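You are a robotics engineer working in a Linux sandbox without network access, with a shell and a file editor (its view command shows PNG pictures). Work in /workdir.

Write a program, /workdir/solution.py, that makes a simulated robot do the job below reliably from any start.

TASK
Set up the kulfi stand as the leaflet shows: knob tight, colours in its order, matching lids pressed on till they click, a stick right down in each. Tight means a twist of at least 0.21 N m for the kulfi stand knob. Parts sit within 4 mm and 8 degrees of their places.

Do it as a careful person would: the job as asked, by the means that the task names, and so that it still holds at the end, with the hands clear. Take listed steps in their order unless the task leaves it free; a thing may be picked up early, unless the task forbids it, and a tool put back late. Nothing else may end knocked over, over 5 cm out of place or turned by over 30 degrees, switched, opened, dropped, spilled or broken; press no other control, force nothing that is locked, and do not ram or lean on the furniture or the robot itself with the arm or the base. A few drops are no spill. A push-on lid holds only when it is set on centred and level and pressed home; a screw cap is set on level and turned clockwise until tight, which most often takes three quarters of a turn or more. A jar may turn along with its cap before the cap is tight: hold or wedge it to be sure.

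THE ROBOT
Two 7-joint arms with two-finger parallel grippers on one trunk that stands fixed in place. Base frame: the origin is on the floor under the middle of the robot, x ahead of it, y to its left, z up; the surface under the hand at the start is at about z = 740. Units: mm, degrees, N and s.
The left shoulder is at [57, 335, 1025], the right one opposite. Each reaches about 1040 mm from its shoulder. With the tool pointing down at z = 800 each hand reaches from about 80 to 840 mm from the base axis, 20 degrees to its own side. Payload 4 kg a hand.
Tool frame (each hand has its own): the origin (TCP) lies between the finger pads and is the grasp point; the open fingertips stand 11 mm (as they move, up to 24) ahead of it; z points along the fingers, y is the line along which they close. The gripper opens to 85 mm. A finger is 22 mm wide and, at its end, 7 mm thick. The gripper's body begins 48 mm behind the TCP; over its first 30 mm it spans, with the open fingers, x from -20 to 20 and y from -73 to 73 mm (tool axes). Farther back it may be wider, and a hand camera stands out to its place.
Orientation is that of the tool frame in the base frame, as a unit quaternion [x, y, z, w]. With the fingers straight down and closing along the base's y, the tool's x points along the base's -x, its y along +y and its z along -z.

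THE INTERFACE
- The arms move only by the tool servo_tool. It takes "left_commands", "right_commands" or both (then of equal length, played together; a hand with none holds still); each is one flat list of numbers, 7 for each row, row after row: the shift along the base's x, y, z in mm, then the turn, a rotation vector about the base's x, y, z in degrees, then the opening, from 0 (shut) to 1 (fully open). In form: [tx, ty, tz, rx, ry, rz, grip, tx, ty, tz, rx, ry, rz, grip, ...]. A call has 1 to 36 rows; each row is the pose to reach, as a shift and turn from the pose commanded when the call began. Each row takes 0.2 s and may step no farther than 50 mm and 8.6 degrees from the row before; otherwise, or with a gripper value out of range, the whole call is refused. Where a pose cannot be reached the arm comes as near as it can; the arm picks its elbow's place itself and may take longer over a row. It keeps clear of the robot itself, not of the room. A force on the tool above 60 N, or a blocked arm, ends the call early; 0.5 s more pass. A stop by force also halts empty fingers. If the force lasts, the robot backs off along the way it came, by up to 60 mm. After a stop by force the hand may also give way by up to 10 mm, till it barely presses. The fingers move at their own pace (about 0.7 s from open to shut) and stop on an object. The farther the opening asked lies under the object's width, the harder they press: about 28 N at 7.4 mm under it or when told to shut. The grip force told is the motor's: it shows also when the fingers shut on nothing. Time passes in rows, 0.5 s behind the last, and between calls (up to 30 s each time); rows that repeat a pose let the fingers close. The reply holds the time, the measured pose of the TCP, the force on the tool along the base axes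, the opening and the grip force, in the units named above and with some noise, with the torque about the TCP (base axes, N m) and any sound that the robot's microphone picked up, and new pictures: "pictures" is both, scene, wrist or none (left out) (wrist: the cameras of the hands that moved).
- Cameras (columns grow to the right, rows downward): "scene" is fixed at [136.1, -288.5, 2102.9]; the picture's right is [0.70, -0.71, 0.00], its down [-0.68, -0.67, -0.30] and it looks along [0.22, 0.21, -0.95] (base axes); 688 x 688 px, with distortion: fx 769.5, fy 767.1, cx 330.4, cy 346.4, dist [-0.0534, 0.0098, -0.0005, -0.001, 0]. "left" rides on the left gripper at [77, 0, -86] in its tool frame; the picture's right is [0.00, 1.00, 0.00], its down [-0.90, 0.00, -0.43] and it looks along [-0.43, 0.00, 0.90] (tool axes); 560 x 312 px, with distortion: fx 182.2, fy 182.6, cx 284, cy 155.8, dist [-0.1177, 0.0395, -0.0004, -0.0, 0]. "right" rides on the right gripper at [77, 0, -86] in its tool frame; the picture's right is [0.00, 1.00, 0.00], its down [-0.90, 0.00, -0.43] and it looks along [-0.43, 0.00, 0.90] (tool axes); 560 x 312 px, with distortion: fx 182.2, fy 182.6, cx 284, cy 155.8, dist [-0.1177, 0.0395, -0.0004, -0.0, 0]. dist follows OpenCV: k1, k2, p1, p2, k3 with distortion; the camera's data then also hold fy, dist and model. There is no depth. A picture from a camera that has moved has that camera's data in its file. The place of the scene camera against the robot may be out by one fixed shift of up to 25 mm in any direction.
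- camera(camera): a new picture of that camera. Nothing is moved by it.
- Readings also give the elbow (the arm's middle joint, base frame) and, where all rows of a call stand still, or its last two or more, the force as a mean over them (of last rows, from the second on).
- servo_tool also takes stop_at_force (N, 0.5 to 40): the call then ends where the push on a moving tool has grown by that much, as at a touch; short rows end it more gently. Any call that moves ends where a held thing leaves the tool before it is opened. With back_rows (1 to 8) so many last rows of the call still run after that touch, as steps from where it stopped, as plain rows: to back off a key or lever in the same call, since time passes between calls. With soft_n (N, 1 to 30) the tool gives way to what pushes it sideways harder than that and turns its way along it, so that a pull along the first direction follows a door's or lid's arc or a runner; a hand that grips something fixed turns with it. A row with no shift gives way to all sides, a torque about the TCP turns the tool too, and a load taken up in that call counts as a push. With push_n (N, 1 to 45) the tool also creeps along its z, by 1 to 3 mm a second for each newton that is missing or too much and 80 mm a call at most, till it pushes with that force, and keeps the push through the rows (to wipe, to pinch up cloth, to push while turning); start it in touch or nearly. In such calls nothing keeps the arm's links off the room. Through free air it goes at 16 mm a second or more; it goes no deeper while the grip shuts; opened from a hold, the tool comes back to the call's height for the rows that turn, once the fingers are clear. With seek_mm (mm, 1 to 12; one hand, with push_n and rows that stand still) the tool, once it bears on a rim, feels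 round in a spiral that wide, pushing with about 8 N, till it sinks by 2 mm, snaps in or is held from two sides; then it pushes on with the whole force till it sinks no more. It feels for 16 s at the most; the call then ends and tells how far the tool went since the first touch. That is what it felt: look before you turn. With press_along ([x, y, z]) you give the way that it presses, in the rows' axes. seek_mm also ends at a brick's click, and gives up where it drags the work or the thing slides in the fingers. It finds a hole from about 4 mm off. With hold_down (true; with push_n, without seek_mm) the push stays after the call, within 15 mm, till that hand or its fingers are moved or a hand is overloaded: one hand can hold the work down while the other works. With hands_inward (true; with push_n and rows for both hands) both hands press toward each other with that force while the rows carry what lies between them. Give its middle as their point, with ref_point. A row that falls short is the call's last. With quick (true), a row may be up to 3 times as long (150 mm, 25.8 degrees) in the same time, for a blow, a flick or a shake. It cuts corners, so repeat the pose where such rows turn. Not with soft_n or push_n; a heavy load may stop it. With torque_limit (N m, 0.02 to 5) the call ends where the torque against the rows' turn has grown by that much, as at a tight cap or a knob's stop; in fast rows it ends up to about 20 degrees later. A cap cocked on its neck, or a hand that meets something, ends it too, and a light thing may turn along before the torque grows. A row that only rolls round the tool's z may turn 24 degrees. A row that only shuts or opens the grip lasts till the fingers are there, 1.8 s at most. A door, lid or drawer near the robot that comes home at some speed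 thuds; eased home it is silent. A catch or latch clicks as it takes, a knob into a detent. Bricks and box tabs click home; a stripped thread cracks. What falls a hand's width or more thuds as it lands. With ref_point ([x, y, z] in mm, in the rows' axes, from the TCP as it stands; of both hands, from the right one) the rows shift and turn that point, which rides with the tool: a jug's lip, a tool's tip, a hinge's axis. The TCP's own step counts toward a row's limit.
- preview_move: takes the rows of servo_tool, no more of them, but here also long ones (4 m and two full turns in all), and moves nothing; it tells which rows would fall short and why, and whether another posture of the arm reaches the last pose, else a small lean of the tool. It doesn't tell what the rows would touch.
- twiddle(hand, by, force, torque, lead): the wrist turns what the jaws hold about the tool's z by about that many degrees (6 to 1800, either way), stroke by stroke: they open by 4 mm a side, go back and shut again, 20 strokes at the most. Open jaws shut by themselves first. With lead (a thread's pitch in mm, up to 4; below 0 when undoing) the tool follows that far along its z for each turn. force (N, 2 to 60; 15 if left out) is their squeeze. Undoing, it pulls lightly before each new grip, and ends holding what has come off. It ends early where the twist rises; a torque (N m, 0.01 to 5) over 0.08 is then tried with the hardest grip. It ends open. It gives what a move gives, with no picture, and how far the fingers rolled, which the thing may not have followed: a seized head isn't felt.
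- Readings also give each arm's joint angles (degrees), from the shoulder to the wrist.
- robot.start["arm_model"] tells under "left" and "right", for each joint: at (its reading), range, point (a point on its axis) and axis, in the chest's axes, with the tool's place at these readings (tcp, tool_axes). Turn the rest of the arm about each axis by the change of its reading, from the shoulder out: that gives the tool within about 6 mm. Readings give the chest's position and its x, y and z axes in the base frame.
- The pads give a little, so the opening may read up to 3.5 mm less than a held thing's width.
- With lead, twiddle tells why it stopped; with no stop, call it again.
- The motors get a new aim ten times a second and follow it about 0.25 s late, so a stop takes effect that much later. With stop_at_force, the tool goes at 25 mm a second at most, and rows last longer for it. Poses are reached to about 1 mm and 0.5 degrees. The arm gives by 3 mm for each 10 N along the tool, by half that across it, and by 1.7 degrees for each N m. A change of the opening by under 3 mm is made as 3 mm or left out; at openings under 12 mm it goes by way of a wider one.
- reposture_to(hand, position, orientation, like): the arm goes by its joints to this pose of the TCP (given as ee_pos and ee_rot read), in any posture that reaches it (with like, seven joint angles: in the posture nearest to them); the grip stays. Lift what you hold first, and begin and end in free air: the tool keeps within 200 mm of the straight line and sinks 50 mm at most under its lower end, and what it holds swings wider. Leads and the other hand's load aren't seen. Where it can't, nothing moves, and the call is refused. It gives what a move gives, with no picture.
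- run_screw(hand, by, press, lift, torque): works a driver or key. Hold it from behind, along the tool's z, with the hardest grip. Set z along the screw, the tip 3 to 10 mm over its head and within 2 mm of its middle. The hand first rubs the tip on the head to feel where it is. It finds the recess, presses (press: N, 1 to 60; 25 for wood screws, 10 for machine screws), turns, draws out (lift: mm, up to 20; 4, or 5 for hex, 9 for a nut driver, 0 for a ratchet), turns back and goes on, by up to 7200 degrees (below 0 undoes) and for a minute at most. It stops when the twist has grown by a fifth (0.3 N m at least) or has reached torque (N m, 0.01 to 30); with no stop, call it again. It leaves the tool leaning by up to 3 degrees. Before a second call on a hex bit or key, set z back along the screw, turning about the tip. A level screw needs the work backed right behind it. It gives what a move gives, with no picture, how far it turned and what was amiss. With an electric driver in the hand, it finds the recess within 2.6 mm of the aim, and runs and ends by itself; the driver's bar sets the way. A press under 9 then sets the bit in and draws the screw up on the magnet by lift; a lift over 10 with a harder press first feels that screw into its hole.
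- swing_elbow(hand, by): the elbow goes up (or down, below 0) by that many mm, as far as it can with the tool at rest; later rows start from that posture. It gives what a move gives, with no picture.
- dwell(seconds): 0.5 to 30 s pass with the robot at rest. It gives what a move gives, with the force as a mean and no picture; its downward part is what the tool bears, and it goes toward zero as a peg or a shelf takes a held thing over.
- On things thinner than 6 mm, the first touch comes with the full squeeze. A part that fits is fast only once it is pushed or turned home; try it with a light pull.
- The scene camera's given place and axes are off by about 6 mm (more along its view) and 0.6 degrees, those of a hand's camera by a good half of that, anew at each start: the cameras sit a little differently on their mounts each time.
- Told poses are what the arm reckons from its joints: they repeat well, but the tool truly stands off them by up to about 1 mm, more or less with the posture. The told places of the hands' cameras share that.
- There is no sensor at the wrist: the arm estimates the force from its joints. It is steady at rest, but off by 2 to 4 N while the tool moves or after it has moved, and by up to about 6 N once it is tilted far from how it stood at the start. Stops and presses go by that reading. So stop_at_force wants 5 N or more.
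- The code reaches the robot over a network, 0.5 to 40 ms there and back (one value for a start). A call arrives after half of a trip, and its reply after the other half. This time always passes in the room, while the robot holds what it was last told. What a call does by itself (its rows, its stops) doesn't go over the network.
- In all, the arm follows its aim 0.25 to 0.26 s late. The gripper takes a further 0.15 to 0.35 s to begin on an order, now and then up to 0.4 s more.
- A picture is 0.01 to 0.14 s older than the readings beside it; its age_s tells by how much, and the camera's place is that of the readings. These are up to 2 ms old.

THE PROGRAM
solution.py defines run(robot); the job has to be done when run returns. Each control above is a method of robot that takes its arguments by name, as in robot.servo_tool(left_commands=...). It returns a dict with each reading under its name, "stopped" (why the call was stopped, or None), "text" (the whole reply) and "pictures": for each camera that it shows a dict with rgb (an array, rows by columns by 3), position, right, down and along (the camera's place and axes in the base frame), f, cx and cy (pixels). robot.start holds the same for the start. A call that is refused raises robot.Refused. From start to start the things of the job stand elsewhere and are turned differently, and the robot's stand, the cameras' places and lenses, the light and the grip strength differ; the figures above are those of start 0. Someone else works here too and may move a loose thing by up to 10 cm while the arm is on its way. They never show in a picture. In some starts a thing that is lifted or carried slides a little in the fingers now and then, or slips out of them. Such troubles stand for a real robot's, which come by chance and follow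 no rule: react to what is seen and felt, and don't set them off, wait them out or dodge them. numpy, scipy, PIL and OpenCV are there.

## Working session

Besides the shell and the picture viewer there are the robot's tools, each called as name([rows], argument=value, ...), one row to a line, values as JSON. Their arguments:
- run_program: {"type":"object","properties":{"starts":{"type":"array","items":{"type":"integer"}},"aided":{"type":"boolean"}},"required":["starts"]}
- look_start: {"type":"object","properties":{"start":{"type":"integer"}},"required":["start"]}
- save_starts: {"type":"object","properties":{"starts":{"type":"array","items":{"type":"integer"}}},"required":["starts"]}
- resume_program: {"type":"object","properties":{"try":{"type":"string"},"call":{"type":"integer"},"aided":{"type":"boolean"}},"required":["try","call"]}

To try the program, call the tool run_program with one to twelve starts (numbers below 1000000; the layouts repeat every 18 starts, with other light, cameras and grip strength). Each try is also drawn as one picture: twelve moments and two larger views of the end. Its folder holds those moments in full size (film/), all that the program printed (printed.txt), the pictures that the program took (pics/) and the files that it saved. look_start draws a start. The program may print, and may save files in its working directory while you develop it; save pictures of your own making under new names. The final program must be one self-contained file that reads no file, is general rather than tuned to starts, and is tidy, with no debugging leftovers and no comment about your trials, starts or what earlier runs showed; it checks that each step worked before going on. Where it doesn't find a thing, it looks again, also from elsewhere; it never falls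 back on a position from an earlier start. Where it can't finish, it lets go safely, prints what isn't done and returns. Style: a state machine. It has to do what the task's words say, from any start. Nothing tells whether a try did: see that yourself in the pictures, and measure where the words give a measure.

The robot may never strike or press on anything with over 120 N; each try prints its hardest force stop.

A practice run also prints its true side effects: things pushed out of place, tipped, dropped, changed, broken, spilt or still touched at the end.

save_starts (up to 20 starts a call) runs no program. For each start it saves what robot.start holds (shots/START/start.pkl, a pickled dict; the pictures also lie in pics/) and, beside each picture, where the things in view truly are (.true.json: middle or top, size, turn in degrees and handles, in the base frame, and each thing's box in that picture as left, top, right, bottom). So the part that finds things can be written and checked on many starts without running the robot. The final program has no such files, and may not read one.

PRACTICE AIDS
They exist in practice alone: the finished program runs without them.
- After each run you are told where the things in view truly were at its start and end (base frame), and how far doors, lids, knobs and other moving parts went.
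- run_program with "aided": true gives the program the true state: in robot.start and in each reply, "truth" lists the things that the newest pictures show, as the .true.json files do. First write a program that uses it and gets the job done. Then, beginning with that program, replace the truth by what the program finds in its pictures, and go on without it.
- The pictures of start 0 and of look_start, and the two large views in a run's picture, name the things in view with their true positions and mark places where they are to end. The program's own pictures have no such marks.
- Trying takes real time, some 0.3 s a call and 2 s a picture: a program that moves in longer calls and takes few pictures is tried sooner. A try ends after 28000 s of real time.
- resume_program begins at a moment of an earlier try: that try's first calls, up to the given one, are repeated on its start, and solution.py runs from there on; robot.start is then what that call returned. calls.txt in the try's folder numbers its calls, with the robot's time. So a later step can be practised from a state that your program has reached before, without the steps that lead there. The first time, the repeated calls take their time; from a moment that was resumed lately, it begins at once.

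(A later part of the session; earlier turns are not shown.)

```bash
cd /workdir/dev; cat p3.py; cat devtail.py; cat build.py
```

```text
# ---------------------------------------------------------------------------------------------
# The job

SLOTS = range(6)            # the stand's holes, clockwise from the far left
STEPS = [(PLATE, None), (KNOB, None)] + [(kind, slot) for kind in (MOULD, LID, STICK) for slot in SLOTS]
BUILT_STAND = ((8, 87.6), (56, 87.9))
BUILT_MOULD = ((48, 17.5), (85, 21))
THREAD_PITCH, THREAD_START = 1.25, 75.0
TIGHT = 0.3                 # over what is asked, as the reading is coarse
PATIENCE = 4


class State(Enum):
    UNFOLD = auto()
    SURVEY = auto()
    PLATE = auto()
    KNOB = auto()
    MOULDS = auto()
    LIDS = auto()
    STICKS = auto()
    INSPECT = auto()
    RECOVER = auto()
    DONE = auto()
    GIVE_UP = auto()


STATE_FOR = {PLATE: State.PLATE, KNOB: State.KNOB, MOULD: State.MOULDS, LID: State.LIDS, STICK: State.STICKS}


@dataclass(eq=False)
class Thing:
    kind: Kind
    look: str
    foot: np.ndarray
    yaw: float = 0.0


@dataclass
class Hold:
    """How a thing sits in the fingers: its foot and its turn in the tool frame."""
    thing: Thing
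    foot: np.ndarray
    turn: Rotation

    @property
    def lean(self):
        axis = self.turn.apply(UP)
        return math.degrees(math.atan2(axis[0], -axis[2]))

    @property
    def points(self):
        return self.foot + self.turn.apply(hull_points(self.thing.kind.profile, 24))

    def pose_for(self, foot, heading):
        """The tool's pose at which the thing stands upright on this foot."""
        return Pose(foot - attitude(heading, self.lean).apply(self.foot), heading, self.lean)


def planned_hold(thing, lean):
    kind, upright = thing.kind, attitude(0, lean).inv()
    pinch = tip_reach(kind.width) - kind.bite + 11 * abs(math.tan(math.radians(lean)))
    return Hold(thing, pinch * UP - upright.apply(kind.pinch * UP), upright)


class Job:
    def __init__(self, robot):
        self.robot = robot
        self.hands = [Hand(robot, 'right'), Hand(robot, 'left')]
        self.hand = self.hands[0]
        self.scene_camera = Camera(robot.start['pictures']['scene'])
        self.stand = self.rack = self.order = self.hold = None
        self.stand_for = {}
        self.loose = []
        self.done = set()
        self.troubles = Counter()

    def run(self):
        actions = {State.UNFOLD: self.unfold, State.SURVEY: self.survey, State.PLATE: self.set_plate, State.KNOB: self.set_knob,
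                   State.MOULDS: self.set_mould, State.LIDS: self.set_lid, State.STICKS: self.set_stick,
                   State.INSPECT: self.inspect, State.RECOVER: self.recover}
        state = State.UNFOLD
        state = resume(self, state)  # DEV
        while state in actions:
            snapshot(self, state)  # DEV
            try:
                state = actions[state]() or self.next_state()
            except (Trouble, self.robot.Refused) as trouble:
                print(f'{state.name.lower()}: {trouble}')
                self.troubles[len(self.done)] += 1
                state = State.RECOVER if self.troubles[len(self.done)] <= PATIENCE else State.GIVE_UP
        self.finish()

    def next_state(self):
        return next((STATE_FOR[step[0]] for step in STEPS if step not in self.done), State.INSPECT)

    # What stands where

    def seat(self, kind, slot=None):
        """Where the foot of a part belongs."""
        offset = 0 if slot is None else HOLE_CIRCLE * bearing(self.stand.yaw - 60 * slot)
        return self.stand.foot + offset + kind.seat * UP

    def posts(self, without=None, slot='none'):
        """Everything that stands, as upright posts, but for one loose thing and what is in one slot."""
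        posts = [(thing.foot, max(thing.kind.radius, 7), thing.kind.height) for thing in self.loose if thing is not without]
        posts += [(self.seat(*step), max(step[0].radius, 7), step[0].height) for step in self.done
                  if step[1] != slot or step[0] is PLATE]
        if self.stand:
            posts.append((self.stand.foot, STAND.radius, STAND.height))
            if slot is not None:
                posts.append((self.stand.foot, 10, PLATE.entry))
        if self.rack:
            posts += [(hole, 0.64 * RACK_WIDTH, RACK_TOP - hole[2]) for hole in self.rack_holes()]
        return np.array([(*foot[:2], radius, foot[2] + height) for foot, radius, height in posts] or [(0, 0, 0, 0)])

    def rack_holes(self):
        return [self.rack.place + self.rack.turn.apply([(k - 2.5) * RACK_PITCH, 0, -32]) for k in range(6)]

    def free_feet(self, feet, thing):
        """Those of the places at which the thing would not stand in something else."""
        posts = self.posts(without=thing)
        gaps = np.linalg.norm(feet[:, None, :2] - posts[:, :2], axis=-1) - posts[:, 2]
        return feet[gaps.min(1) > 0.6 * min(thing.kind.radius, 25)]

    # Looking

    def view(self):
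        """A picture from the working hand, in which what it holds is marked as hiding."""
        view = self.hand.view()
        if self.hold:
            view.hide(self.hand.place + self.hand.turn.apply(self.hold.points))
        return view

    def vantage(self, point, like, distance):
        """A pose, turned as another, from which the camera sees the point clear of the fingers."""
        sight = np.array([-0.07, 0, 1]) * distance + self.hand.camera.place
        return replace(like, place=point - like.turn.apply(sight))

    def locate(self, thing, view, reach):
        """Finds a loose thing anew within reach of where it was; tells whether it is there."""
        feet = self.free_feet(grid(thing.foot, reach, reach, 4), thing)
        for match, foot in search([view], thing.kind.profile, thing.look, feet, count=2):
            fit = fit_outline([view], hull_points(thing.kind.profile), thing.look, foot)
            note('locate', thing.kind.name, thing.look, reach, 'match', match, 'sup', fit.support, 'g', fit.growth, 'moved', fit.place - thing.foot, 'at', fit.place)  # DEV
            if match > 0.45 and fit.support > 0.6 and abs(fit.growth) < 1.2:
                thing.foot = fit.place
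                if thing.kind is PLATE:
                    thing.yaw = pattern_yaw([view], fit.place, ((TABLE + PLATE.height, HOLE_RADIUS),))
                return True
        return False

    def locate_rack(self, view):
        """Finds the rack anew, and the sticks with it; tells whether it is in view."""
        holes = self.rack_holes()
        rack = fit_outline([view], RACK_FACE, 'wood', self.rack.place, self.rack.turn, tilt=(0, 0, 5), reach=5)
        note('rack', rack.support, rack.place - self.rack.place, (rack.turn * self.rack.turn.inv()).as_rotvec(degrees=True)[2])  # DEV
        if rack.support < 0.55:
            rack = find_rack([view], self.rack.place)
            if not rack or rack.support < 0.55:
                return False
            if (rack.turn * self.rack.turn.inv()).magnitude() > math.pi / 2:
                rack.turn = yawed(180) * rack.turn
        self.rack = rack
        for stick in (thing for thing in self.loose if thing.kind is STICK):
            stick.foot = self.rack_holes()[np.linalg.norm(holes - stick.foot, axis=1).argmin()]
        return True

    def locate_stand(self, view):
        """Finds the stand anew; gives how far it has moved."""
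        profile = BUILT_STAND if (PLATE, None) in self.done else STAND.profile
        for kind, slot in self.done - {(PLATE, None)}:
            view.hide(self.seat(kind, slot) + hull_points(kind.profile if kind is not MOULD else BUILT_MOULD, 24))
        fit = fit_outline([view], hull_points(profile), 'light', self.stand.foot)
        note('stand', fit.support, fit.growth, fit.place - self.stand.foot, fit.place)  # DEV
        if fit.support < 0.55:
            _, foot = search([view], profile, 'light', grid(self.stand.foot, 120, 120, 4))[0]
            fit = fit_outline([view], hull_points(profile), 'light', foot)
            note('stand wide', fit.support, fit.growth, fit.place - self.stand.foot, fit.place)  # DEV
            if fit.support < 0.4:
                raise Trouble('the stand is not in sight')
        moved, self.stand.foot = np.linalg.norm(fit.place - self.stand.foot), fit.place
        if any((MOULD, slot) not in self.done for slot in SLOTS):
            rings = ((TABLE + 56, HOLE_RADIUS),) if profile is BUILT_STAND else ((TABLE + 10, 15.5), (TABLE + 10, 18))
            self.stand.yaw += wrap(pattern_yaw([view], fit.place, rings) - self.stand.yaw, 60)
            note('stand yaw', self.stand.yaw)  # DEV
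        return moved

    def locate_built(self, kind, slot, view):
        """The foot of the mould or lid in a slot, as the picture shows it; None if it is not there."""
        profile, colour = BUILT_MOULD if kind is MOULD else kind.profile, self.order[slot]
        for match, foot in search([view], profile, colour, grid(self.seat(kind, slot), 8, 8, 4)):
            fit = fit_outline([view], hull_points(profile), colour, foot)
            note('built', kind.name, slot, 'match', match, 'sup', fit.support, 'g', fit.growth, 'off', fit.place - self.seat(kind, slot), fit.place)  # DEV
            if fit.support > 0.55 and abs(fit.growth) < 1.2:
                return fit.place
        return None

    def take_stock(self, views):
        """Lists the loose parts that the steps still to do will need."""
        feet = grid(self.stand.foot * (1, 0, 1) - (40, 0, 0), 280, 560, 4)
        needed = Counter((kind, {PLATE: 'light', KNOB: 'dark'}.get(kind) or self.order[slot])
                         for kind, slot in STEPS if (kind, slot) not in self.done and kind is not STICK)
        self.loose = [thing for thing in self.loose if thing.kind is STICK]
        if not self.rack:
            self.rack = find_rack(views, self.stand.foot)
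            if not self.rack:
                raise Trouble('the stick rack is not in sight')
            self.loose = [Thing(STICK, 'wood', hole) for hole in self.rack_holes()]
        for kind, look in sorted(needed, key=lambda entry: (PLATE, MOULD, LID, KNOB).index(entry[0])):
            free = self.free_feet(feet, Thing(kind, look, None))
            found = search(views, kind.profile, look, free, count=needed[kind, look])
            note('stock', kind.name, look, [(round(m, 2), p[:2].round()) for m, p in found])  # DEV
            self.loose += [Thing(kind, look, foot) for match, foot in found if match > 0.35]

    # Getting about

    def use(self, hand):
        if hand is not self.hand:
            self.travel(self.hand.rest)
            self.hand = hand

    def clear_height(self, start, goal, opening):
        """The lowest height of the TCP at which the hand and its load pass over everything."""
        body = gripper_points(max(opening, self.hand.width))
        body = np.vstack([body, self.hold.points]) if self.hold else body
        poses = [start.toward(goal, share) for share in np.linspace(0, 1, 41)]
        points = np.vstack([pose.place * (1, 1, 0) + pose.turn.apply(body) for pose in poses])
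        posts = self.posts()
        near = np.linalg.norm(points[:, None, :2] - posts[:, :2], axis=-1) < posts[:, 2] + 15
        return (np.maximum((near * (posts[:, 3] + 10)).max(1), OVER_ALL) - points[:, 2]).max()

    def travel(self, goal, opening=None):
        """Rises, goes across and comes down to the goal, but no lower than all is clear."""
        hand, start = self.hand, self.hand.pose
        opening = hand.opening if opening is None else opening
        height = self.clear_height(start, goal, opening)
        way = [start.at_least(height)] if start.place[2] < height - 2 else []
        way.append(goal.at_least(height))
        goal = goal.at_least(self.clear_height(goal, goal, opening))
        if goal.place[2] < height - 2:
            way.append(goal)
        arrived = hand.follow(*way, opening=opening, stride=35 if self.hold else 45)
        self.check_hold()
        if not arrived:
            raise Trouble('the hand was stopped on its way')

    def awkwardness(self, hand, hold, foot, opening, posts):
        """For each heading, how awkward it is to have the held thing on this foot, and to lift it from there."""
        turns = attitude(HEADINGS[:, None], hold.lean).as_matrix()
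        places = foot - turns @ hold.foot
        posts = posts[np.linalg.norm(posts[:, :2] - foot[:2], axis=1) < posts[:, 2] + 160]
        posts = np.vstack([posts, np.zeros(4)])
        gaps = clearance(places[:, None] + gripper_points(opening) @ turns.transpose(0, 2, 1), posts)
        lifted = places + (OVER_ALL + (50 if hold.thing.kind is STICK else 0) - foot[2]) * UP
        twist = np.abs(HEADINGS - hand.azimuth(foot))
        return (np.maximum(hand.strain(places, turns[..., 2]), hand.strain(lifted, turns[..., 2]))
                + 10 * np.maximum(1 - gaps / 14, 0) ** 2 + (twist / 130) ** 2 + 100 * (twist > 135))

    def plan(self, things, slot):
        """The easiest way to bring one of the things to its seat: (hand, hold, heading at the pick)."""
        options = []
        for thing, hand in itertools.product(things, self.hands):
            kind = thing.kind
            for lean in np.arange(-min(kind.lean, 20), kind.lean + 1, 5):
                hold = planned_hold(thing, lean)
                pick = self.awkwardness(hand, hold, thing.foot, kind.width + 14, self.posts(without=thing))
                drop = self.awkwardness(hand, hold, self.seat(kind, slot), kind.width + 9, self.posts(thing, slot))
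                swing = np.abs(HEADINGS[:, None] - HEADINGS) / (5 if kind is PLATE else 200)
                costs = pick + (drop + swing).min(1) + (lean / 15) ** 2 + 0.8 * (hand is not self.hand)
                options.append((costs.min(), hand, hold, HEADINGS[costs.argmin()]))
        if not options:
            raise Trouble('the part is not in sight')
        best = min(options, key=lambda option: option[0])
        note('plan', best[2].thing.kind.name, slot, 'cost', best[0], best[1].name, 'lean', best[2].lean, 'heading', best[3], 'from', best[2].thing.foot)  # DEV
        return best[1:]

    def easiest_heading(self, slot):
        kind = self.hold.thing.kind
        costs = self.awkwardness(self.hand, self.hold, self.seat(kind, slot), kind.width + 9, self.posts(slot=slot))
        note('heading', costs.min(), HEADINGS[(costs + np.abs(HEADINGS - self.hand.pose.heading) / 200).argmin()])  # DEV
        return HEADINGS[(costs + np.abs(HEADINGS - self.hand.pose.heading) / 200).argmin()]

    # Taking and giving

    def look_again(self, thing, reach):
        """Finds the thing, and those round it, in a new picture; gives the farthest that one has moved."""
        view = self.view()
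        before = {other: other.foot for other in self.loose}
        if thing.kind is STICK:
            found = self.locate_rack(view)
        else:
            found = self.locate(thing, view, 8) or self.locate(thing, view, reach)
        for other in self.loose:
            if other is not thing and other.kind is not STICK and np.linalg.norm(other.foot - thing.foot) < 220:
< truncated lines 297-403 >
..., 24))
        self.hold = None
        hand.follow(hand.pose.raised(kind.bite + 45))

    def put_back(self):
        """Sets what the hand holds down where it was taken from."""
        thing, heading = self.hold.thing, self.hand.pose.heading
        self.loose.append(thing)
        costs = self.awkwardness(self.hand, self.hold, thing.foot, thing.kind.width + 9, self.posts(without=thing))
        goal = self.hold.pose_for(thing.foot, HEADINGS[(costs + np.abs(HEADINGS - heading) / 200).argmin()])
        self.travel(goal)
        self.hand.feel_down(goal.raised(-15), slack=18)
        self.let_go()

    # The states

    def look_round(self):
        """Pictures of the whole table, from the scene camera and from both hands."""
        self.travel(self.hand.rest)
        scene = View(self.robot.camera(camera='scene')['pictures']['scene'], self.scene_camera)
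        seen = find_discs([scene], grid(np.array([550, 100, TABLE]), 300, 450, 5))
        ahead = (self.stand.foot if self.stand else seen.get(STAND, (560,)))[0] - 140
        views = []
        for hand in self.hands:
            self.use(hand)
            for aside in (330, 60):
                self.travel(Pose(np.array([ahead, aside * hand.side, 1080]), 0, 20))
                views.append(self.view())
            if hand not in self.stand_for:
                self.calibrate(views[-1])
        return scene, seen, views

    def calibrate(self, view):
        """Corrects the working hand's camera on the bare stand, seen from four sides."""
        hand = self.hand
        foot = self.stand.foot if self.stand else find_discs([view], grid(np.array([550, 0, TABLE]), 250, 250, 5)).get(STAND)
        if foot is None:
            raise Trouble('the stand is not in sight')
        views = [view]
        for swing, back in ((-95 * hand.side, 30), (0, 70), (95 * hand.side, 30)):
            heading = hand.azimuth(foot) + swing
            self.travel(Pose(foot + 175 * UP - back * bearing(heading), heading))
            views.append(self.view())
        fit = fit_outline(views, hull_points(STAND.profile), 'light', foot, shift=(20, 20, 1), reach=8, camera=hand.camera)
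        note('calibrate', hand.name, fit.support, fit.growth, fit.place, hand.camera.correction)  # DEV
        if fit.support < 0.8:
            self.stand = None
            hand.camera.correct(np.zeros(6))
            raise Trouble('the stand did not keep its place')
        foot = fit.place * (1, 1, 0) + TABLE * UP
        self.stand = Thing(STAND, 'light', foot, pattern_yaw(views, foot, ((TABLE + 10, 15.5), (TABLE + 10, 18))))
        self.stand_for[hand] = replace(self.stand)

    def unfold(self):
        for hand in self.hands:
            hand.unfold()
        return State.SURVEY

    def survey(self):
        scene, seen, views = self.look_round()
        if not self.order:
            orders = Counter(filter(None, map(read_leaflet, views + [scene])))
            note('leaflet', orders)  # DEV
            if not orders:
                raise Trouble('the leaflet is not legible')
            self.order = orders.most_common(1)[0][0]
        measured = find_discs(views, grid(self.stand.foot + (0, 100, 0), 300, 450, 5))
        if len(seen) == len(measured) == 2 and not self.done:
            align(scene, *([fit_outline(pictures, hull_points(kind.profile), 'light', feet[kind]).place for kind in (STAND, PLATE)]
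                           for pictures, feet in (([scene], seen), (views, measured))))
        self.take_stock(views + [scene] * bool(self.scene_camera.correction.any()))

    def set_plate(self):
        self.fetch(PLATE, 'light')
        hand, known = self.hand, self.stand_for[self.hand]
        pose = self.hold.pose_for(self.seat(PLATE), hand.pose.heading)
        aside = bearing(pose.heading + 90)
        aside *= np.sign(aside @ (hand.place - self.stand.foot))
        self.travel(self.vantage(self.stand.foot + 180 * aside, pose, 250))
        self.locate_stand(self.measure_hold())
        if np.linalg.norm(self.stand.foot - known.foot) < 4:
            self.stand = replace(known)
        held_yaw = (attitude(pose.heading, self.hold.lean) * self.hold.turn).as_euler('ZYX', degrees=True)[0]
        if abs(self.set_down(self.seat(PLATE), pose.heading + wrap(self.stand.yaw - held_yaw, 60))) > 3:
            raise Trouble('the plate did not go down on the post')
        self.let_go()
        self.done.add((PLATE, None))
        self.locate_stand(self.view())

    def set_knob(self):
        self.fetch(KNOB, 'dark')
        foot, heading = self.bring_over(None, None)
        if abs(self.set_down(foot + (THREAD_START - KNOB.seat) * UP, heading)) > 3:
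            raise Trouble('the knob did not go on the stud')
        self.screw_tight()
        self.let_go()
        self.done.add((KNOB, None))
        self.locate_stand(self.view())

    def screw_tight(self):
        """Turns the knob clockwise, stroke by stroke. It is pressed meanwhile, so that the stand stays put."""
        hand, push, opening = self.hand, 10 * GIVE, KNOB.width + 10
        ahead = hand.azimuth(hand.place)
        for _ in range(24):
            hand.send([[0, 0, 0, 0, 0, 0, 0], [0, 0, -push, 0, 0, 0, 0]])
            before, twists = hand.twist, []
            turns = np.arange(12, max(hand.pose.heading - ahead + 135, 13), 12)
            stopped = hand.send([[0, 0, -THREAD_PITCH * turn / 360, 0, 0, -turn, 0] for turn in turns],
                                torque_limit=0.35)['stopped']
            note('stroke', hand.pose.heading - ahead, hand.place, 'F', hand.reading('ft_force'), 'M', before, hand.twist, 'w', hand.width, bool(stopped))  # DEV
            if stopped:
                hand.send([[0, 0, -push, 0, 0, 0, 0]])
            if stopped or hand.twist - before > TIGHT:
                for _ in range(3):
                    hand.send([[0, 0, 0, 0, 0, -turn, 0] for turn in (2, 4, 4)])
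                    twists.append(hand.twist)
            hand.grip(opening)
            if twists: note('nudges', twists, 'open', hand.twist)  # DEV
            if twists and np.mean(twists[1:]) - hand.twist > TIGHT:
                hand.send([[0, 0, push, 0, 0, 0, opening]])
                return
            back = ahead + 130 - hand.pose.heading
            hand.send([[0, 0, push, 0, 0, turn, opening] for turn in np.linspace(0, back, 2 + int(back / 23))])
        raise Trouble('the knob does not come tight')

    def open_slots(self, kind):
        return [slot for slot in SLOTS if (kind, slot) not in self.done]

    def farthest_slot(self, kind):
        shoulder = self.hands[0].shoulder
        return max(self.open_slots(kind), key=lambda slot: np.linalg.norm(self.seat(kind, slot) - shoulder))

    def set_mould(self):
        slot = self.open_slots(MOULD)[0]
        self.fetch(MOULD, self.order[slot], slot)
        if abs(self.set_down(*self.bring_over(slot, None))) > 4:
            raise Trouble('the mould did not go down in its hole')
        self.let_go()
        if self.locate_built(MOULD, slot, self.view()) is None:
            raise Trouble('the mould is not in its hole')
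        self.done.add((MOULD, slot))

    def set_lid(self):
        slot = self.farthest_slot(LID)
        self.fetch(LID, self.order[slot], slot)
        hand = self.hand
        if not -2 < self.set_down(*self.bring_over(slot, MOULD)) < 5:
            raise Trouble('the lid did not go over its mould')
        clicked = hand.press(20)
        note('press', clicked, hand.place, hand.width, hand.reply.get('heard'))  # DEV
        self.let_go()
        foot = self.locate_built(LID, slot, self.view())
        if foot is None:
            raise Trouble('the lid is not on its mould')
        if not (clicked or self.press_home(foot)):
            raise Trouble('the lid did not click')
        self.done.add((LID, slot))

    def press_home(self, foot):
        """Presses a lid with the fingertips, on both sides of its collar; tells whether it clicked."""
        hand = self.hand
        top = Pose(foot + (LID.height + tip_reach(26)) * UP, hand.pose.heading)
        hand.follow(top.raised(14), opening=26)
        hand.feel_down(top.raised(-6), slack=10)
        clicked = 'snap' in str(hand.reply.get('heard')) or hand.press(24) or hand.press(36)
        note('press home', clicked, hand.place - top.place)  # DEV
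        hand.follow(top.raised(40))
        return clicked

    def measure_tip(self):
        """Holds the stick against the bare table, and looks where its tip is."""
        hand, hold = self.hand, self.hold
        sight = hand.turn.apply(hold.foot - hand.camera.place)
        midway = (hold.thing.foot + self.stand.foot) / 2 * (1, 1, 0) + (OVER_ALL + 50) * UP
        spots = grid(midway, 160, 160, 20)
        rays = spots[:, None] + np.linspace(0, 160, 9)[:, None] * sight / -sight[2]
        pose = hold.pose_for(spots, hand.pose.heading)
        costs = (np.linalg.norm(spots - midway, axis=1) / 10 - np.minimum(clearance(rays, self.posts()), 35)
                 + 2 * hand.strain(pose.place, pose.turn.apply(UP)))
        self.travel(replace(pose, place=pose.place[costs.argmin()]))
        view, axis = hand.view(), hold.turn.apply(UP)
        pinch = hold.foot + STICK.pinch * axis
        pixel = find_tip(view, *(hand.place + hand.turn.apply([pinch, hold.foot])))
        if pixel is None:
            note('tip', 'NOT SEEN')  # DEV
            return
        level = (hand.place + hand.turn.apply(hold.foot))[2]
        tip = view.onto_level(pixel, level)[0] - STICK.radius * bearing(hand.pose.heading)
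        tip = hand.turn.inv().apply(tip - hand.place)
        note('tip', tip - hold.foot, 'world', hand.place + hand.turn.apply(tip), 'hand', hand.place)  # DEV
        self.hold = Hold(hold.thing, tip, Rotation.align_vectors([pinch - tip], [axis])[0] * hold.turn)

    def set_stick(self):
        slot = self.farthest_slot(STICK)
        self.fetch(STICK, 'wood', slot)
        hand = self.hand
        self.measure_tip()
        foot, heading = self.bring_over(slot, LID)
        self.travel(self.hold.pose_for(foot, heading))
        lid = self.locate_built(LID, slot, self.view())
        foot = foot if lid is None else lid + (STICK.seat - LID.seat) * UP
        left = self.set_down(foot, heading)
        if left > 60:
            hand.send([[0, 0, 0, 0, 0, 0, 0]] * 3, push_n=8, seek_mm=4, press_along=[0, 0, -1])
            note('seek', hand.place, hand.reply['text'][-400:])  # DEV
            goal = self.hold.pose_for(foot, heading)
            left = hand.feel_down(replace(hand.pose, place=hand.place * (1, 1, 0) + (goal.place[2] - 8) * UP), slack=10.5) - 8
            note('after seek', left)  # DEV
        if abs(left) > 4:
            raise Trouble('the stick did not go right down')
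        hand.press(8)
        self.let_go()
        self.view()  # DEV
        self.done.add((STICK, slot))

    def inspect(self):
        return State.DONE

    def recover(self):
        if self.hold:
            self.put_back()
        return State.SURVEY

    def finish(self):
        try:
            if self.hold:
                self.put_back()
            self.travel(self.hand.rest)
        except (Trouble, self.robot.Refused) as trouble:
            print(f'clearing the hands: {trouble}')
        missing = [kind.name if slot is None else f'{kind.name} {slot + 1}' for kind, slot in STEPS if (kind, slot) not in self.done]
        print('not done: ' + ', '.join(missing) if missing else 'the kulfi stand is set up')


def run(robot):
    Job(robot).run()


import pickle, time, traceback, io, base64
np.set_printoptions(precision=2, suppress=True, linewidth=250)
LOG, NOTES, CLOCK = [], [], [0.0, 0]


def note(*a):
    NOTES.append('%6.1f #%d ' % tuple(CLOCK) + ' '.join('%.2f' % x if isinstance(x, (float, np.floating)) else str(x) for x in a))


SNAPS = {}
KINDS = {k.name: k for k in (STAND, PLATE, KNOB, MOULD, LID, STICK)}


class Pk(pickle.Pickler):
    def persistent_id(s, o):
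        if isinstance(o, Logged): return 'robot'
        if isinstance(o, Kind): return o.name
        if isinstance(o, type) and globals().get(o.__name__) is o and o.__module__ == __name__: return 'class ' + o.__name__


def snapshot(job, state):
    note('STATE', state.name, len(job.done))
    f = io.BytesIO(); Pk(f).dump((job.__dict__, state.name)); SNAPS[CLOCK[1]] = f.getvalue()


def resume(job, state):
    if not globals().get('SNAP'): return state
    class Up(pickle.Unpickler):
        def persistent_load(s, k):
            return job.robot if k == 'robot' else globals()[k[6:]] if k.startswith('class ') else KINDS[k]
    d, name = Up(io.BytesIO(base64.b64decode(SNAP))).load()
    job.__dict__.update(d)
    return State[name]


class Logged:
    def __init__(s, robot):
        s.robot, s.start, s.Refused = robot, robot.start, robot.Refused
        LOG.append(('start', {}, s.strip(robot.start)))

    def strip(s, r):
        r = dict(r)
        r['pictures'] = {c: {k: v for k, v in p.items() if k != 'rgb'} for c, p in (r.get('pictures') or {}).items()}
        return r

    def __getattr__(s, name):
        def call(**kw):
            CLOCK[1] += 1
            try:
                r = getattr(s.robot, name)(**kw)
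            except s.Refused as e:
                LOG.append((name, kw, str(e))); note('REFUSED', e); raise
            LOG.append((name, kw, s.strip(r)))
            CLOCK[0] = r.get('time', CLOCK[0])
            odd = {k: v for k, v in r.items() if not k.startswith(('left_', 'right_', 'chest', 'pictures', 'text', 'time', 'stopped', 'truth')) and 'joints allow' not in k}
            if odd: note('  !', str(odd)[:200])
            if r.get('stopped') and 'as much as was asked' not in r['stopped'] and 'amount asked' not in r['stopped']: note('  STOP', r['stopped'][:200])
            return r
        return call


def run(robot):
    shown = print
    def both(*a):
        note('PRINT', *a); shown('%.0f' % CLOCK[0], *a)
    globals()['print'] = both
    try:
        Job(Logged(robot)).run()
    except Exception:
        note(traceback.format_exc()); shown(traceback.format_exc()[-700:])
    finally:
        globals()['print'] = shown
        if not globals().get('REPLAYING'):
            pickle.dump((LOG, SNAPS), open('log.pkl', 'wb'))
            open('notes.txt', 'w').write('\n'.join(NOTES) + '\n')
import sys,re,pickle,base64
src=''.join(open('/workdir/dev/'+f).read() for f in ('p1.py','p2.py','p3.py'))
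if len(sys.argv)>1 and sys.argv[1]=='final':
    src=''.join(l for l in src.splitlines(True) if not l.rstrip().endswith('# DEV'))
else:
    src+=open('/workdir/dev/devtail.py').read()
    open('/workdir/dev/sol.py','w').write(src)
    if len(sys.argv)>2:
        LOG,SN=pickle.load(open('/workdir/runs/%s/log.pkl'%sys.argv[1],'rb'))
        src+='\nSNAP = %r\nCLOCK[1] = %s\n'%(base64.b64encode(SN[int(sys.argv[2])]).decode(),sys.argv[2])
    if len(sys.argv)>3: src+=open(sys.argv[3]).read()
open('/workdir/solution.py','w').write(src)
print(len(src.splitlines()),'lines')
```

```bash
cd /workdir/dev; sed -n 286,410p p3.py
```

```text
    def look_again(self, thing, reach):
        """Finds the thing, and those round it, in a new picture; gives the farthest that one has moved."""
        view = self.view()
        before = {other: other.foot for other in self.loose}
        if thing.kind is STICK:
            found = self.locate_rack(view)
        else:
            found = self.locate(thing, view, 8) or self.locate(thing, view, reach)
        for other in self.loose:
            if other is not thing and other.kind is not STICK and np.linalg.norm(other.foot - thing.foot) < 220:
                borne_out, in_view = outline_match(view, other.kind.profile, other.look, other.foot[None])[:, 0]
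                if in_view > 0.7 and borne_out < 0.2:
                    self.locate(other, view, reach)
        return max(np.linalg.norm(other.foot - foot) for other, foot in before.items()) if found else math.inf

    def fetch(self, kind, look, slot=None):
        """Takes a loose part that suits the slot."""
        for _ in range(PATIENCE):
            things = [thing for thing in self.loose if (thing.kind, thing.look) == (kind, look)]
            if kind is STICK:
                things = sorted(things, key=lambda stick: np.linalg.norm(stick.foot - self.stand.foot))[:1]
            hand, hold, heading = self.plan(things, slot)
            thing, poise = hold.thing, kind.bite + 22
            self.use(hand)
            self.travel(hold.pose_for(thing.foot, heading).raised(poise), max(kind.width + 14, 24))
            moved = self.look_again(thing, 120)
            if moved == math.inf:
                self.travel(self.vantage(thing.foot, hand.pose, 330))
                if self.look_again(thing, 160) == math.inf:
                    raise Trouble(f'the {kind.name} is not where it was')
            if moved > 10:
                continue
            if hand.place[2] - hold.pose_for(thing.foot, heading).place[2] > poise + 15:
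                hand.follow(hold.pose_for(thing.foot, heading).raised(poise))
                if 6 < self.look_again(thing, 120) < math.inf:
                    continue
            if self.grasp(hold, heading):
                return
        raise Trouble(f'the {kind.name} could not be taken')

    def grasp(self, hold, heading):
        """Lowers the fingers round the thing and shuts them; tells whether they have it."""
        hand, thing, opening = self.hand, hold.thing, self.hand.opening
        goal = hold.pose_for(thing.foot, heading)
        if np.linalg.norm((goal.place - hand.place)[:2]) > 2.5:
            hand.follow(goal.at_least(hand.place[2]))
        left = hand.feel_down(goal, slack=1.5)
        note('grasp', 'left', left, 'err', hand.place - goal.place)  # DEV
        if left < 2.5 and np.linalg.norm(goal.place - hand.place) < 5:
            hand.grip(0)
            note('shut', hand.width, hand.reading('gripper_force'), hand.place - goal.place)  # DEV
            if abs(hand.width - thing.kind.width) < 3.5:
                back = hand.turn.inv()
                self.hold = Hold(thing, back.apply(thing.foot - hand.place) * (1, 0, 1), back * yawed(thing.yaw))
                self.loose.remove(thing)
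                self.measure_hold(dry=True)  # DEV
                return True
            hand.grip(opening)
        hand.follow(hand.pose.raised(thing.kind.bite + 22))
        return False

    def check_hold(self):
        if self.hold and abs(self.hand.width - self.hold.thing.kind.width) > 3.5:
            name, self.hold = self.hold.thing.kind.name, None
            raise Trouble(f'the {name} slipped out of the fingers')

    def measure_hold(self, dry=False):
        """Looks how the thing sits in the fingers now; gives a view in which it is marked as hiding."""
        hand, hold, view = self.hand, self.hold, self.hand.view()
        kind = hold.thing.kind
        turn = hand.turn * hold.turn
        pinch = hand.place + hand.turn.apply(hold.foot) + turn.apply(kind.pinch * UP)
        fit = fit_outline([view], hull_points(kind.profile) - kind.pinch * UP, hold.thing.look, pinch, turn,
                          shift=(1.5, 0.3, 1.5), tilt=(0.4, 1.5, 0), frame=hand.turn)
        note('hold', kind.name, 'dry' if dry else '', 'sup', fit.support, 'g', fit.growth, 'shift', hand.turn.inv().apply(fit.place - pinch), 'tilt', hand.turn.inv().apply((fit.turn * turn.inv()).as_rotvec(degrees=True)), 'w', hand.width)  # DEV
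        if fit.support > 0.5 and not dry and kind in (PLATE, MOULD, LID):
            foot = fit.place - fit.turn.apply(kind.pinch * UP)
            if kind is PLATE:
                yaw = pattern_yaw([view], foot, ((foot[2] + kind.height, HOLE_RADIUS),))
                note('held yaw change', wrap(yaw - fit.turn.as_euler('ZYX', degrees=True)[0], 60))  # DEV
                fit.turn = yawed(yaw - fit.turn.as_euler('ZYX', degrees=True)[0]) * fit.turn
            self.hold = Hold(hold.thing, hand.turn.inv().apply(foot - hand.place), hand.turn.inv() * fit.turn)
        view.hide(hand.place + hand.turn.apply(self.hold.points))
        return view

    def bring_over(self, slot, support):
        """Carries the held part to the stand, and looks for what it is set on; gives its foot and heading."""
        kind = self.hold.thing.kind
        for distance in (200, 200, 300, 200):
            heading, seat = self.easiest_heading(slot), self.seat(kind, slot)
            self.travel(self.vantage(seat * (1, 1, 0) + (TABLE + kind.entry) * UP, self.hold.pose_for(seat, heading), distance))
            view = self.measure_hold() if kind is not STICK else self.view()
            foot = self.locate_built(support, slot, view) if support else None
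            if foot is not None:
                return foot + (kind.seat - support.seat) * UP, heading
            if self.locate_stand(view) < 10 and not support:
                return self.seat(kind, slot), heading
        raise Trouble(f'the place for the {kind.name} is not in sight')

    def set_down(self, foot, heading):
        """Lowers the held part till it touches; gives how far its foot stays over the given one."""
        hand, kind = self.hand, self.hold.thing.kind
        goal = self.hold.pose_for(foot, heading)
        self.travel(goal)
        hand.follow(goal.raised(TABLE + kind.entry + 8 - foot[2]))
        if np.linalg.norm((hand.place - goal.place)[:2]) > 4:
            raise Trouble(f'the place for the {kind.name} is out of reach')
        note('poise err', (hand.place - goal.place)[:2]); self.measure_hold(dry=True)  # DEV
        left = hand.feel_down(goal.raised(-8), slack=10.5) - 8
        note('set down', kind.name, 'left', left, 'err', (hand.place - goal.place)[:2], 'F', hand.reading('ft_force'), hand.reply['stopped'] is not None)  # DEV
        self.check_hold()
        return left

    def let_go(self):
        """Opens the fingers and lifts them off the part."""
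        hand, kind = self.hand, self.hold.thing.kind
        hand.grip(max(kind.width + 9, 24))
        self.hold = None
        hand.follow(hand.pose.raised(kind.bite + 45))

    def put_back(self):
        """Sets what the hand holds down where it was taken from."""
        thing, heading = self.hold.thing, self.hand.pose.heading
        self.loose.append(thing)
```

```bash
cd /workdir/dev; cat x2.py; cat v19.py; cat t21.py; ls /workdir/runs | tail -20; cat ev.py; cat lg.py; cat rp.py
```

```text
def probe(job):
    job.unfold(); job.survey()
    rng = np.random.default_rng(int(abs(job.stand.foot[0] * 10)))
    st = job.stand.foot
    plan0 = job.plan
    sites = []
    todo = [(KNOB, 'dark', -30, 90), (LID, 'pink', -20, 90), (LID, 'green', -20, 90), (LID, 'yellow', -20, 60), (LID, 'pink', 0, 0), (LID, 'green', 0, 0),
            (STICK, 'wood', 0, 0), (STICK, 'wood', 0, 0), (STICK, 'wood', 0, 0), (MOULD, 'yellow', 0, 0), (MOULD, 'green', 0, 0)]
    for k, (kind, look, l0, l1) in enumerate(todo):
        def plan(things, slot):
            hand, hold, heading = plan0(things, slot)
            if l1: 
                hold = planned_hold(hold.thing, l0)
                c = job.awkwardness(hand, hold, hold.thing.foot, kind.width + 14, job.posts(without=hold.thing))
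                heading = HEADINGS[(c + np.abs(HEADINGS - 90 * -hand.side) / 300).argmin()]
            return hand, hold, heading
        job.plan = plan
        try:
            job.fetch(kind, look, 0)
            hand = job.hand
            site = st + (rng.uniform(-90, 70), hand.side * rng.uniform(0, 330), 0)
            if l1: site[0] = max(site[0], 520); site[1] = hand.side * rng.uniform(100, 200)
            sites.append(site)
            if l1:
                job.travel(Pose(site + 150 * UP, -70.0 * hand.side, 20))
                hand.follow(Pose(site + 150 * UP, -70.0 * hand.side, l1))
            else:
                job.travel(job.hold.pose_for(site, hand.pose.heading))
            note('DROP', kind.name, look, hand.place, hand.pose.lean)
            hand.grip(85); job.hold = None
            hand.follow(Pose(hand.place + 60 * UP, hand.pose.heading, 0))
        except (Trouble, job.robot.Refused) as e:
            note('trouble', e); job.hold = None; job.hand.grip(85)
    job.hand.grip(85)
    del job.plan; note('SURVEYVIEWS'); snapshot(job, State.SURVEY)
    job.look_round()
    seen = []
    for n, kw, r in LOG[-30:]:
        if n == 'camera':
            for t in r.get('truth', []):
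                if not any(t['name'] == u['name'] and np.linalg.norm(np.subtract(t['centre'], u['centre'])) < 4 for u in seen): seen.append(t)
    odd = [t for t in seen if (t['tilt'] > 6 or 'knob' in t['name']) and t['centre'][2] > 700]
    for t in odd: note('ODD', t['name'], t['centre'], t['tilt'], t['yaw'], t['foot_top_z'])
    for t in sorted(odd, key=lambda t: t['centre'][1])[:9]:
        c = np.array(t['centre'], float)
        job.use(job.hands[int(c[1] > 0)]); hand = job.hand
        note('CLOSE', t['name'], t['centre'], t['tilt'])
        az = hand.azimuth(c)
        for h, l in ((az - 80, 25), (az, 25), (az + 80, 25)):
            try:
                job.travel(job.vantage(c, Pose(c, h, l), 250)); hand.view()
            except (Trouble, job.robot.Refused) as e: note('trouble', e)
    # preview format
    r = job.robot.preview_move(**{job.hand.name + '_commands': [900, 0, -100, 0, 0, 0, 1]}); note('PREVIEW', {k: v for k, v in r.items() if k != 'pictures'})
    r = job.robot.preview_move(**{job.hand.name + '_commands': [0, 0, 20, 0, 0, 0, 1, 0, 0, 40, 0, 0, 30, 1]}); note('PREVIEW', {k: v for k, v in r.items() if k != 'pictures'})
Job.run = probe
from ev import *
from mont import mont
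import re
def data(k):
    run='019_start%d'%k; L=load(run); notes=open('/workdir/runs/%s/notes.txt'%run).read().splitlines()
    s0=[int(re.search(r'#(\d+)',l).group(1)) for l in notes if 'SURVEYVIEWS' in l][0]
    cams=[i for i in sorted(L[2]) if i>s0]
    survey=cams[:5]; close=[]
    marks=[(int(re.search(r'#(\d+)',l).group(1)),l) for l in notes if 'CLOSE' in l]
    for n,(c,l) in enumerate(marks):
        end=marks[n+1][0] if n+1<len(marks) else 9999
        m=re.search(r'CLOSE (.*) (\[.*\]) (\d+)',l)
        close.append((m.group(1),np.array(eval(m.group(2))),int(m.group(3)),[i for i in cams if c<i<=end]))
    return L,survey,close
if __name__=='__main__':
    ims=[];kn=[]
    for k in range(6):
        L,survey,close=data(k)
        ims.append(cv2.imread(L[2][survey[0]])[150:640,120:620])
        for name,c,t,idx in close:
            if 'knob' in name:
                for i in idx:
                    v=mkview(*L,i); p=v.project(c).astype(int)
                    kn.append(cv2.getRectSubPix(cv2.imread(L[2][i]),(44,44),(float(p[0]),float(p[1]))))
    mont(ims,'/tmp/a.png',3,1.0); mont(kn,'/tmp/b.png',9,3.5)
exec(open('t19.py').read().split("if __name__")[0])
ims=[]
for k in range(5):
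    L,survey,close=data(k); vs=[mk(L,i) for i in survey]
    truth=L[0][survey[0]][2]['truth']
    st=np.array([*[t for t in truth if t['name']=='kulfi stand'][0]['centre'][:2],TABLE])
    t0=time.time(); face=find_leaflet(vs,st); print(k); known=[face]
    for name,c,t,idx in close:
        if 'mould' in name:
            cv=[mk(L,i) for i in idx]; look=max(COLOURS,key=lambda l:sum(sample(v.likeness(l),v.project(c[None]))[0] for v in cv))
            known.append(body(MOULD,*find_strays(cv,MOULD,look,c,(30,30),1)[0][1:]))
    known+=[body(MOULD,np.array(t['centre']),UP) for t in truth if 'filled' in t['name'] and t['tilt']<5]
    rack=[body(STICK,np.array(t['centre']),UP) for t in truth if 'stick' in t['name'] and t['tilt']<5]
    hv=[v.hiding(known,1) for v in vs]
    allv=[mk(L,i) for n,c,t,idx in close for i in idx]; allv=[v.hiding(known,1) for v in allv]
    lids=[]
    for look in COLOURS:
        t0=time.time(); f=find_strays(hv,LID,look,st,(330,650),3)
        print('  ',look,' '.join('%.2f %s %.0f|'%(m,p.round(),np.degrees(np.arccos(a[2]))) for m,p,a in f),'%.1fs'%(time.time()-t0))
        for m,p,a in f[:2]:
            near=sorted([v for v in hv if v.sees(p[None])[0]],key=lambda v:np.linalg.norm(v.eye-p)/v.focal[0]) or hv; g=[(m,p,a)]
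            if g:
                m,p,a=g[0]; im=draw(near[0],LID,p,a,20,4); cv2.putText(im,'%.2f t%.0f z%.0f'%(m,np.degrees(np.arccos(a[2])),p[2]-TABLE),(2,14),0,0.5,(255,255,255),1); ims.append(im); lids.append(body(LID,p,a))
    for kind,look in ((KNOB,'dark'),(STICK,'cane')):
        t0=time.time(); f=find_strays([v.hiding(rack+lids,2) for v in hv],kind,look,st,(330,650),4)
        tr=np.array([t['centre'] for t in truth if kind.name in t['name']])
        print('  ',look,' '.join('%.2f/%.0f'%(m,np.linalg.norm(tr-p,axis=1).min()) for m,p,a in f),'%.1fs'%(time.time()-t0))
mont(ims,'/tmp/a.png',8,0.95)
016_start29
016_start30
017_start0
017_start1
017_start2
017_start3
017_start4
017_start5
018_start0
018_start1
018_start2
018_start3
018_start4
018_start5
019_start0
019_start1
019_start2
019_start3
019_start4
019_start5
from rp import *
import io,importlib
import sol as S
from sol import *
def job_at(SN,i):
    k=max([c for c in SN if c<=i and c>20] or [min(c for c in SN if c>20)])
    class Up(pickle.Unpickler):
        def persistent_load(s,k): return None if k=='robot' else getattr(S,k[6:]) if k.startswith('class ') else S.KINDS[k]
    return Up(io.BytesIO(SN[k])).load()[0]
def mkview(LOG,SN,pics,state,i,cams=None):
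    h=LOG[i][1]['camera']; p=dict(LOG[i][2]['pictures'][h]); p['rgb']=cv2.imread(pics[i])[...,::-1]
    d=job_at(SN,i)
    if h=='scene': return View(p,d['scene_camera'])
    cam=[x for x in d['hands'] if x.name==h][0].camera; s=state[i]
    return View(p,cam,np.array(s[h+'_ee_pos']),R.from_quat(s[h+'_ee_rot']),s[h+'_gripper_width'])
import pickle,sys,numpy as np
np.set_printoptions(precision=2,suppress=True,linewidth=200)
LOG,SN=pickle.load(open('/workdir/runs/%s/log.pkl'%sys.argv[1],'rb'))
for i in range(int(sys.argv[2]),int(sys.argv[3])+1):
    n,kw,r=LOG[i]
    if isinstance(r,str): print(i,n,r); continue
    hands=[h for h in('left','right') if h+'_commands' in kw or kw.get('hand')==h]
    print('#',i,n,{k:v for k,v in kw.items() if 'commands' not in k},'t',r.get('time'))
    for h in hands:
        if h+'_commands' in kw and len(sys.argv)>4: print(np.array(kw[h+'_commands']).reshape(-1,7))
        print('   ',h,r[h+'_ee_pos'],'w',r[h+'_gripper_width'],'f',r[h+'_gripper_force'],'F',r[h+'_ft_force'],r['stopped'],r.get('heard'))
import pickle,glob,json,sys,os,numpy as np,cv2
from scipy.spatial.transform import Rotation as R
def load(run):
    LOG,SN=pickle.load(open('/workdir/runs/%s/log.pkl'%run,'rb'))
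    files=sorted(glob.glob('/workdir/runs/%s/pics/*.png'%run),key=lambda f:int(os.path.basename(f).split('_')[0]))
    files=[f for f in files if not os.path.basename(f).startswith('000_')]
    pics={};k=0;last=LOG[0][2];state={}
    for i,(n,kw,r) in enumerate(LOG):
        if isinstance(r,str): continue
        if 'left_ee_pos' in r: last=r
        if n=='camera':
            assert files[k].endswith(kw['camera']+'.png'),(files[k],kw)
            pics[i]=files[k];k+=1;state[i]=last
    return LOG,SN,pics,state
if __name__=='__main__':
    LOG,SN,pics,state=load(sys.argv[1])
    print(' '.join(pics[int(i)] for i in sys.argv[2:]))
```

```bash
cd /workdir/runs; grep -h -i "STOP" 01[4-6]*/notes.txt | sed 's/^ *[0-9.]* #[0-9]* *//' | sed 's/[0-9]\+/N/g' | sort | uniq -c | sort -rn | head -20; grep -h "  ! " 01[4-6]*/notes.txt | sed 's/^ *[0-9.]* #[0-9]* *//' | sed 's/[0-9]\+/N/g' | sort | uniq -c | sort -rn | head -20; grep -h "PRINT" 016*/notes.txt | sed 's/^ *[0-9.]* #[0-9]* *//' | sort | uniq -c | sort -rn | head -30
```

```text
     12 STOP stopped in row N (left hand): the held thing left the tool; the commanded pose is now the measured one
      6 STOP stopped in row N (right hand): the held thing left the tool; the commanded pose is now the measured one
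   1246 ! {'taken': ''}
     24 ! {'heard': 'snap'}
     12 ! {'heard': 'thud'}
```

```bash
cd /workdir/runs; grep -v "taken" 016_start30/notes.txt | cut -c1-220 | head -120
```

```text
  14.6 #3 plan mould 0 cost 0.02 right lean 0.00 heading 40.00 from [337.  41. 740.]
  21.7 #5 grasp left -0.20 err [ 0.2 -0.4 -0.2]
  23.5 #6 shut 41.00 36.5 [ 0.3 -0.5 -0.2]
  23.5 #7 hold mould dry sup 0.28 g -0.23 shift [-1.87 -0.26 -0.97] tilt [ 0.31 -1.68 -0.  ] w 41.00
  38.2 #13 LIFT 0 ok
  38.2 #13 plan mould 0 cost 0.48 right lean 10.00 heading 50.00 from [389. 248. 740.]
  43.6 #15 grasp left -0.03 err [ 0.5  -0.53 -0.03]
  45.5 #16 shut 40.70 36.0 [ 0.5  -0.53  0.27]
  45.5 #17 hold mould dry sup 0.51 g 0.00 shift [ 0.11 -1.28  0.36] tilt [1.02 0.2  0.  ] w 40.70
  60.9 #23 LIFT 1 ok
  60.9 #23 plan mould 0 cost 0.49 right lean 10.00 heading 50.00 from [313. 287. 740.]
  65.7 #25 grasp left 0.17 err [-0.6   0.17  0.17]
  67.5 #26 shut 41.80 36.9 [-0.1  -0.13  0.47]
  67.5 #27 hold mould dry sup 0.00 g 0.00 shift [0. 0. 0.] tilt [0. 0. 0.] w 41.80
  83.9 #33 LIFT 2 ok
  83.9 #33 plan mould 0 cost 0.02 right lean 0.00 heading 40.00 from [337.  41. 740.]
  89.8 #35 grasp left -0.70 err [ 0.1  0.  -0.7]
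  91.5 #36 shut 41.00 36.8 [ 0.1  0.  -0.4]
  91.5 #37 hold mould dry sup 0.27 g -0.02 shift [-1.06 -0.32 -1.25] tilt [ 0.49 -0.95 -0.  ] w 41.00
 105.8 #43 LIFT 3 ok
 105.8 #43 plan mould 0 cost 0.49 right lean 10.00 heading 50.00 from [313. 287. 740.]
 111.5 #45 grasp left 0.07 err [ 0.3  -0.33  0.07]
 113.3 #46 shut 41.80 37.3 [ 0.2  -0.23  0.27]
 113.3 #47 hold mould dry sup 0.00 g 0.00 shift [0. 0. 0.] tilt [0. 0. 0.] w 41.80
 129.7 #53 LIFT 4 ok
 129.7 #53 plan mould 0 cost 0.49 right lean 10.00 heading 50.00 from [313. 287. 740.]
 134.3 #55 grasp left 0.17 err [-0.3   0.57  0.17]
 136.1 #56 shut 41.80 36.4 [-0.1   0.57  0.17]
 136.1 #57 hold mould dry sup 0.00 g 0.00 shift [0. 0. 0.] tilt [0. 0. 0.] w 41.80
 152.4 #63 LIFT 5 ok
 152.4 #63 plan mould 0 cost 0.02 right lean 0.00 heading 40.00 from [373. 145. 740.]
 157.9 #65 grasp left -0.50 err [ 0.3 -0.3 -0.5]
 159.7 #66 shut 40.30 36.5 [ 0.1 -0.2 -0.4]
 159.7 #67 hold mould dry sup 0.00 g 0.00 shift [0. 0. 0.] tilt [0. 0. 0.] w 40.30
 174.3 #73 LIFT 6 ok
 174.3 #73 plan mould 0 cost 0.02 right lean 0.00 heading 40.00 from [282. -48. 740.]
 179.8 #75 grasp left -0.30 err [ 0.2  0.  -0.3]
 181.6 #76 shut 40.00 36.3 [ 0.2  0.  -0.1]
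 181.6 #77 hold mould dry sup 0.57 g 0.29 shift [-0.03 -0.71 -1.35] tilt [1.02 0.48 0.  ] w 40.00
 196.2 #83 LIFT 7 ok
 196.2 #83 plan mould 0 cost 0.02 right lean 0.00 heading 40.00 from [337.  41. 740.]
 201.3 #85 grasp left 0.50 err [ 0.1 -0.3  0.5]
 202.9 #86 shut 41.00 35.8 [ 0.1 -0.3  0.7]
 202.9 #87 hold mould dry sup 0.33 g -0.06 shift [-0.32 -0.84 -0.32] tilt [ 0.83 -0.07  0.  ] w 41.00
 217.2 #93 LIFT 8 ok
 217.2 #93 plan mould 0 cost 0.02 right lean 0.00 heading 40.00 from [373. 145. 740.]
 222.2 #95 grasp left 0.70 err [-0.2 -0.2  0.7]
 224.1 #96 shut 40.30 36.5 [-0.3 -0.2  0.8]
 224.1 #97 hold mould dry sup 0.00 g 0.00 shift [0. 0. 0.] tilt [0. 0. 0.] w 40.30
 238.8 #103 LIFT 9 ok
 238.8 #103 plan mould 0 cost 0.02 right lean 0.00 heading 40.00 from [337.  41. 740.]
 244.1 #105 grasp left 0.00 err [-0.2 -0.7  0. ]
 245.7 #106 shut 41.00 36.1 [ 0.  -0.4  0.3]
 245.7 #107 hold mould dry sup 0.32 g 0.19 shift [-0.34 -0.83 -1.91] tilt [ 0.87 -0.3  -0.  ] w 41.00
 260.0 #113 LIFT 10 ok
 260.0 #113 plan mould 0 cost 0.02 right lean 0.00 heading 40.00 from [337.  41. 740.]
 264.5 #115 grasp left -0.20 err [-0.1  0.1 -0.2]
 266.1 #116 shut 41.80 37.1 [-0.5  0.5  0.6]
 266.1 #117 hold mould dry sup 0.28 g 0.02 shift [-0.12 -0.53 -0.85] tilt [ 0.3  -1.07  0.  ] w 41.80
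 280.3 #123 LIFT 11 ok
```

```bash
cd /workdir/runs; ls; for d in 01[0-3]*; do echo "== $d"; grep -h -B3 -A2 "left the tool" $d/notes.txt | grep -v taken | cut -c1-200; done | head -120
```

```text
002_start6
003_start6
004_start6
005_start6
006_start6
007_start6
008_start6
009_start6
010_start0
010_start1
010_start2
010_start3
011_start10
011_start11
011_start12
011_start13
011_start14
011_start16
011_start17
011_start4
011_start5
011_start7
011_start8
011_start9
012_start18
012_start24
013_start18
014_start18
015_start18
015_start19
015_start20
015_start21
015_start22
015_start23
015_start24
015_start25
015_start26
015_start27
016_start19
016_start20
016_start23
016_start24
016_start25
016_start28
016_start29
016_start30
017_start0
017_start1
017_start2
017_start3
017_start4
017_start5
018_start0
018_start1
018_start2
018_start3
018_start4
018_start5
019_start0
019_start1
019_start2
019_start3
019_start4
019_start5
== 010_start0
== 010_start1
== 010_start2
== 010_start3
== 011_start10
== 011_start11
== 011_start12
== 011_start13
== 011_start14
== 011_start16
== 011_start17
== 011_start4
== 011_start5
== 011_start7
== 011_start8
== 011_start9
== 012_start18
== 012_start24
== 013_start18grep: 010_start0/notes.txt: No such file or directory
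grep: 010_start1/notes.txt: No such file or directory
grep: 010_start2/notes.txt: No such file or directory
grep: 010_start3/notes.txt: No such file or directory
grep: 011_start10/notes.txt: No such file or directory
grep: 011_start11/notes.txt: No such file or directory
grep: 011_start12/notes.txt: No such file or directory
grep: 011_start13/notes.txt: No such file or directory
grep: 011_start14/notes.txt: No such file or directory
grep: 011_start16/notes.txt: No such file or directory
grep: 011_start17/notes.txt: No such file or directory
grep: 011_start4/notes.txt: No such file or directory
grep: 011_start5/notes.txt: No such file or directory
grep: 011_start7/notes.txt: No such file or directory
grep: 011_start8/notes.txt: No such file or directory
grep: 011_start9/notes.txt: No such file or directory
grep: 012_start18/notes.txt: No such file or directory
grep: 012_start24/notes.txt: No such file or directory
grep: 013_start18/notes.txt: No such file or directory
```

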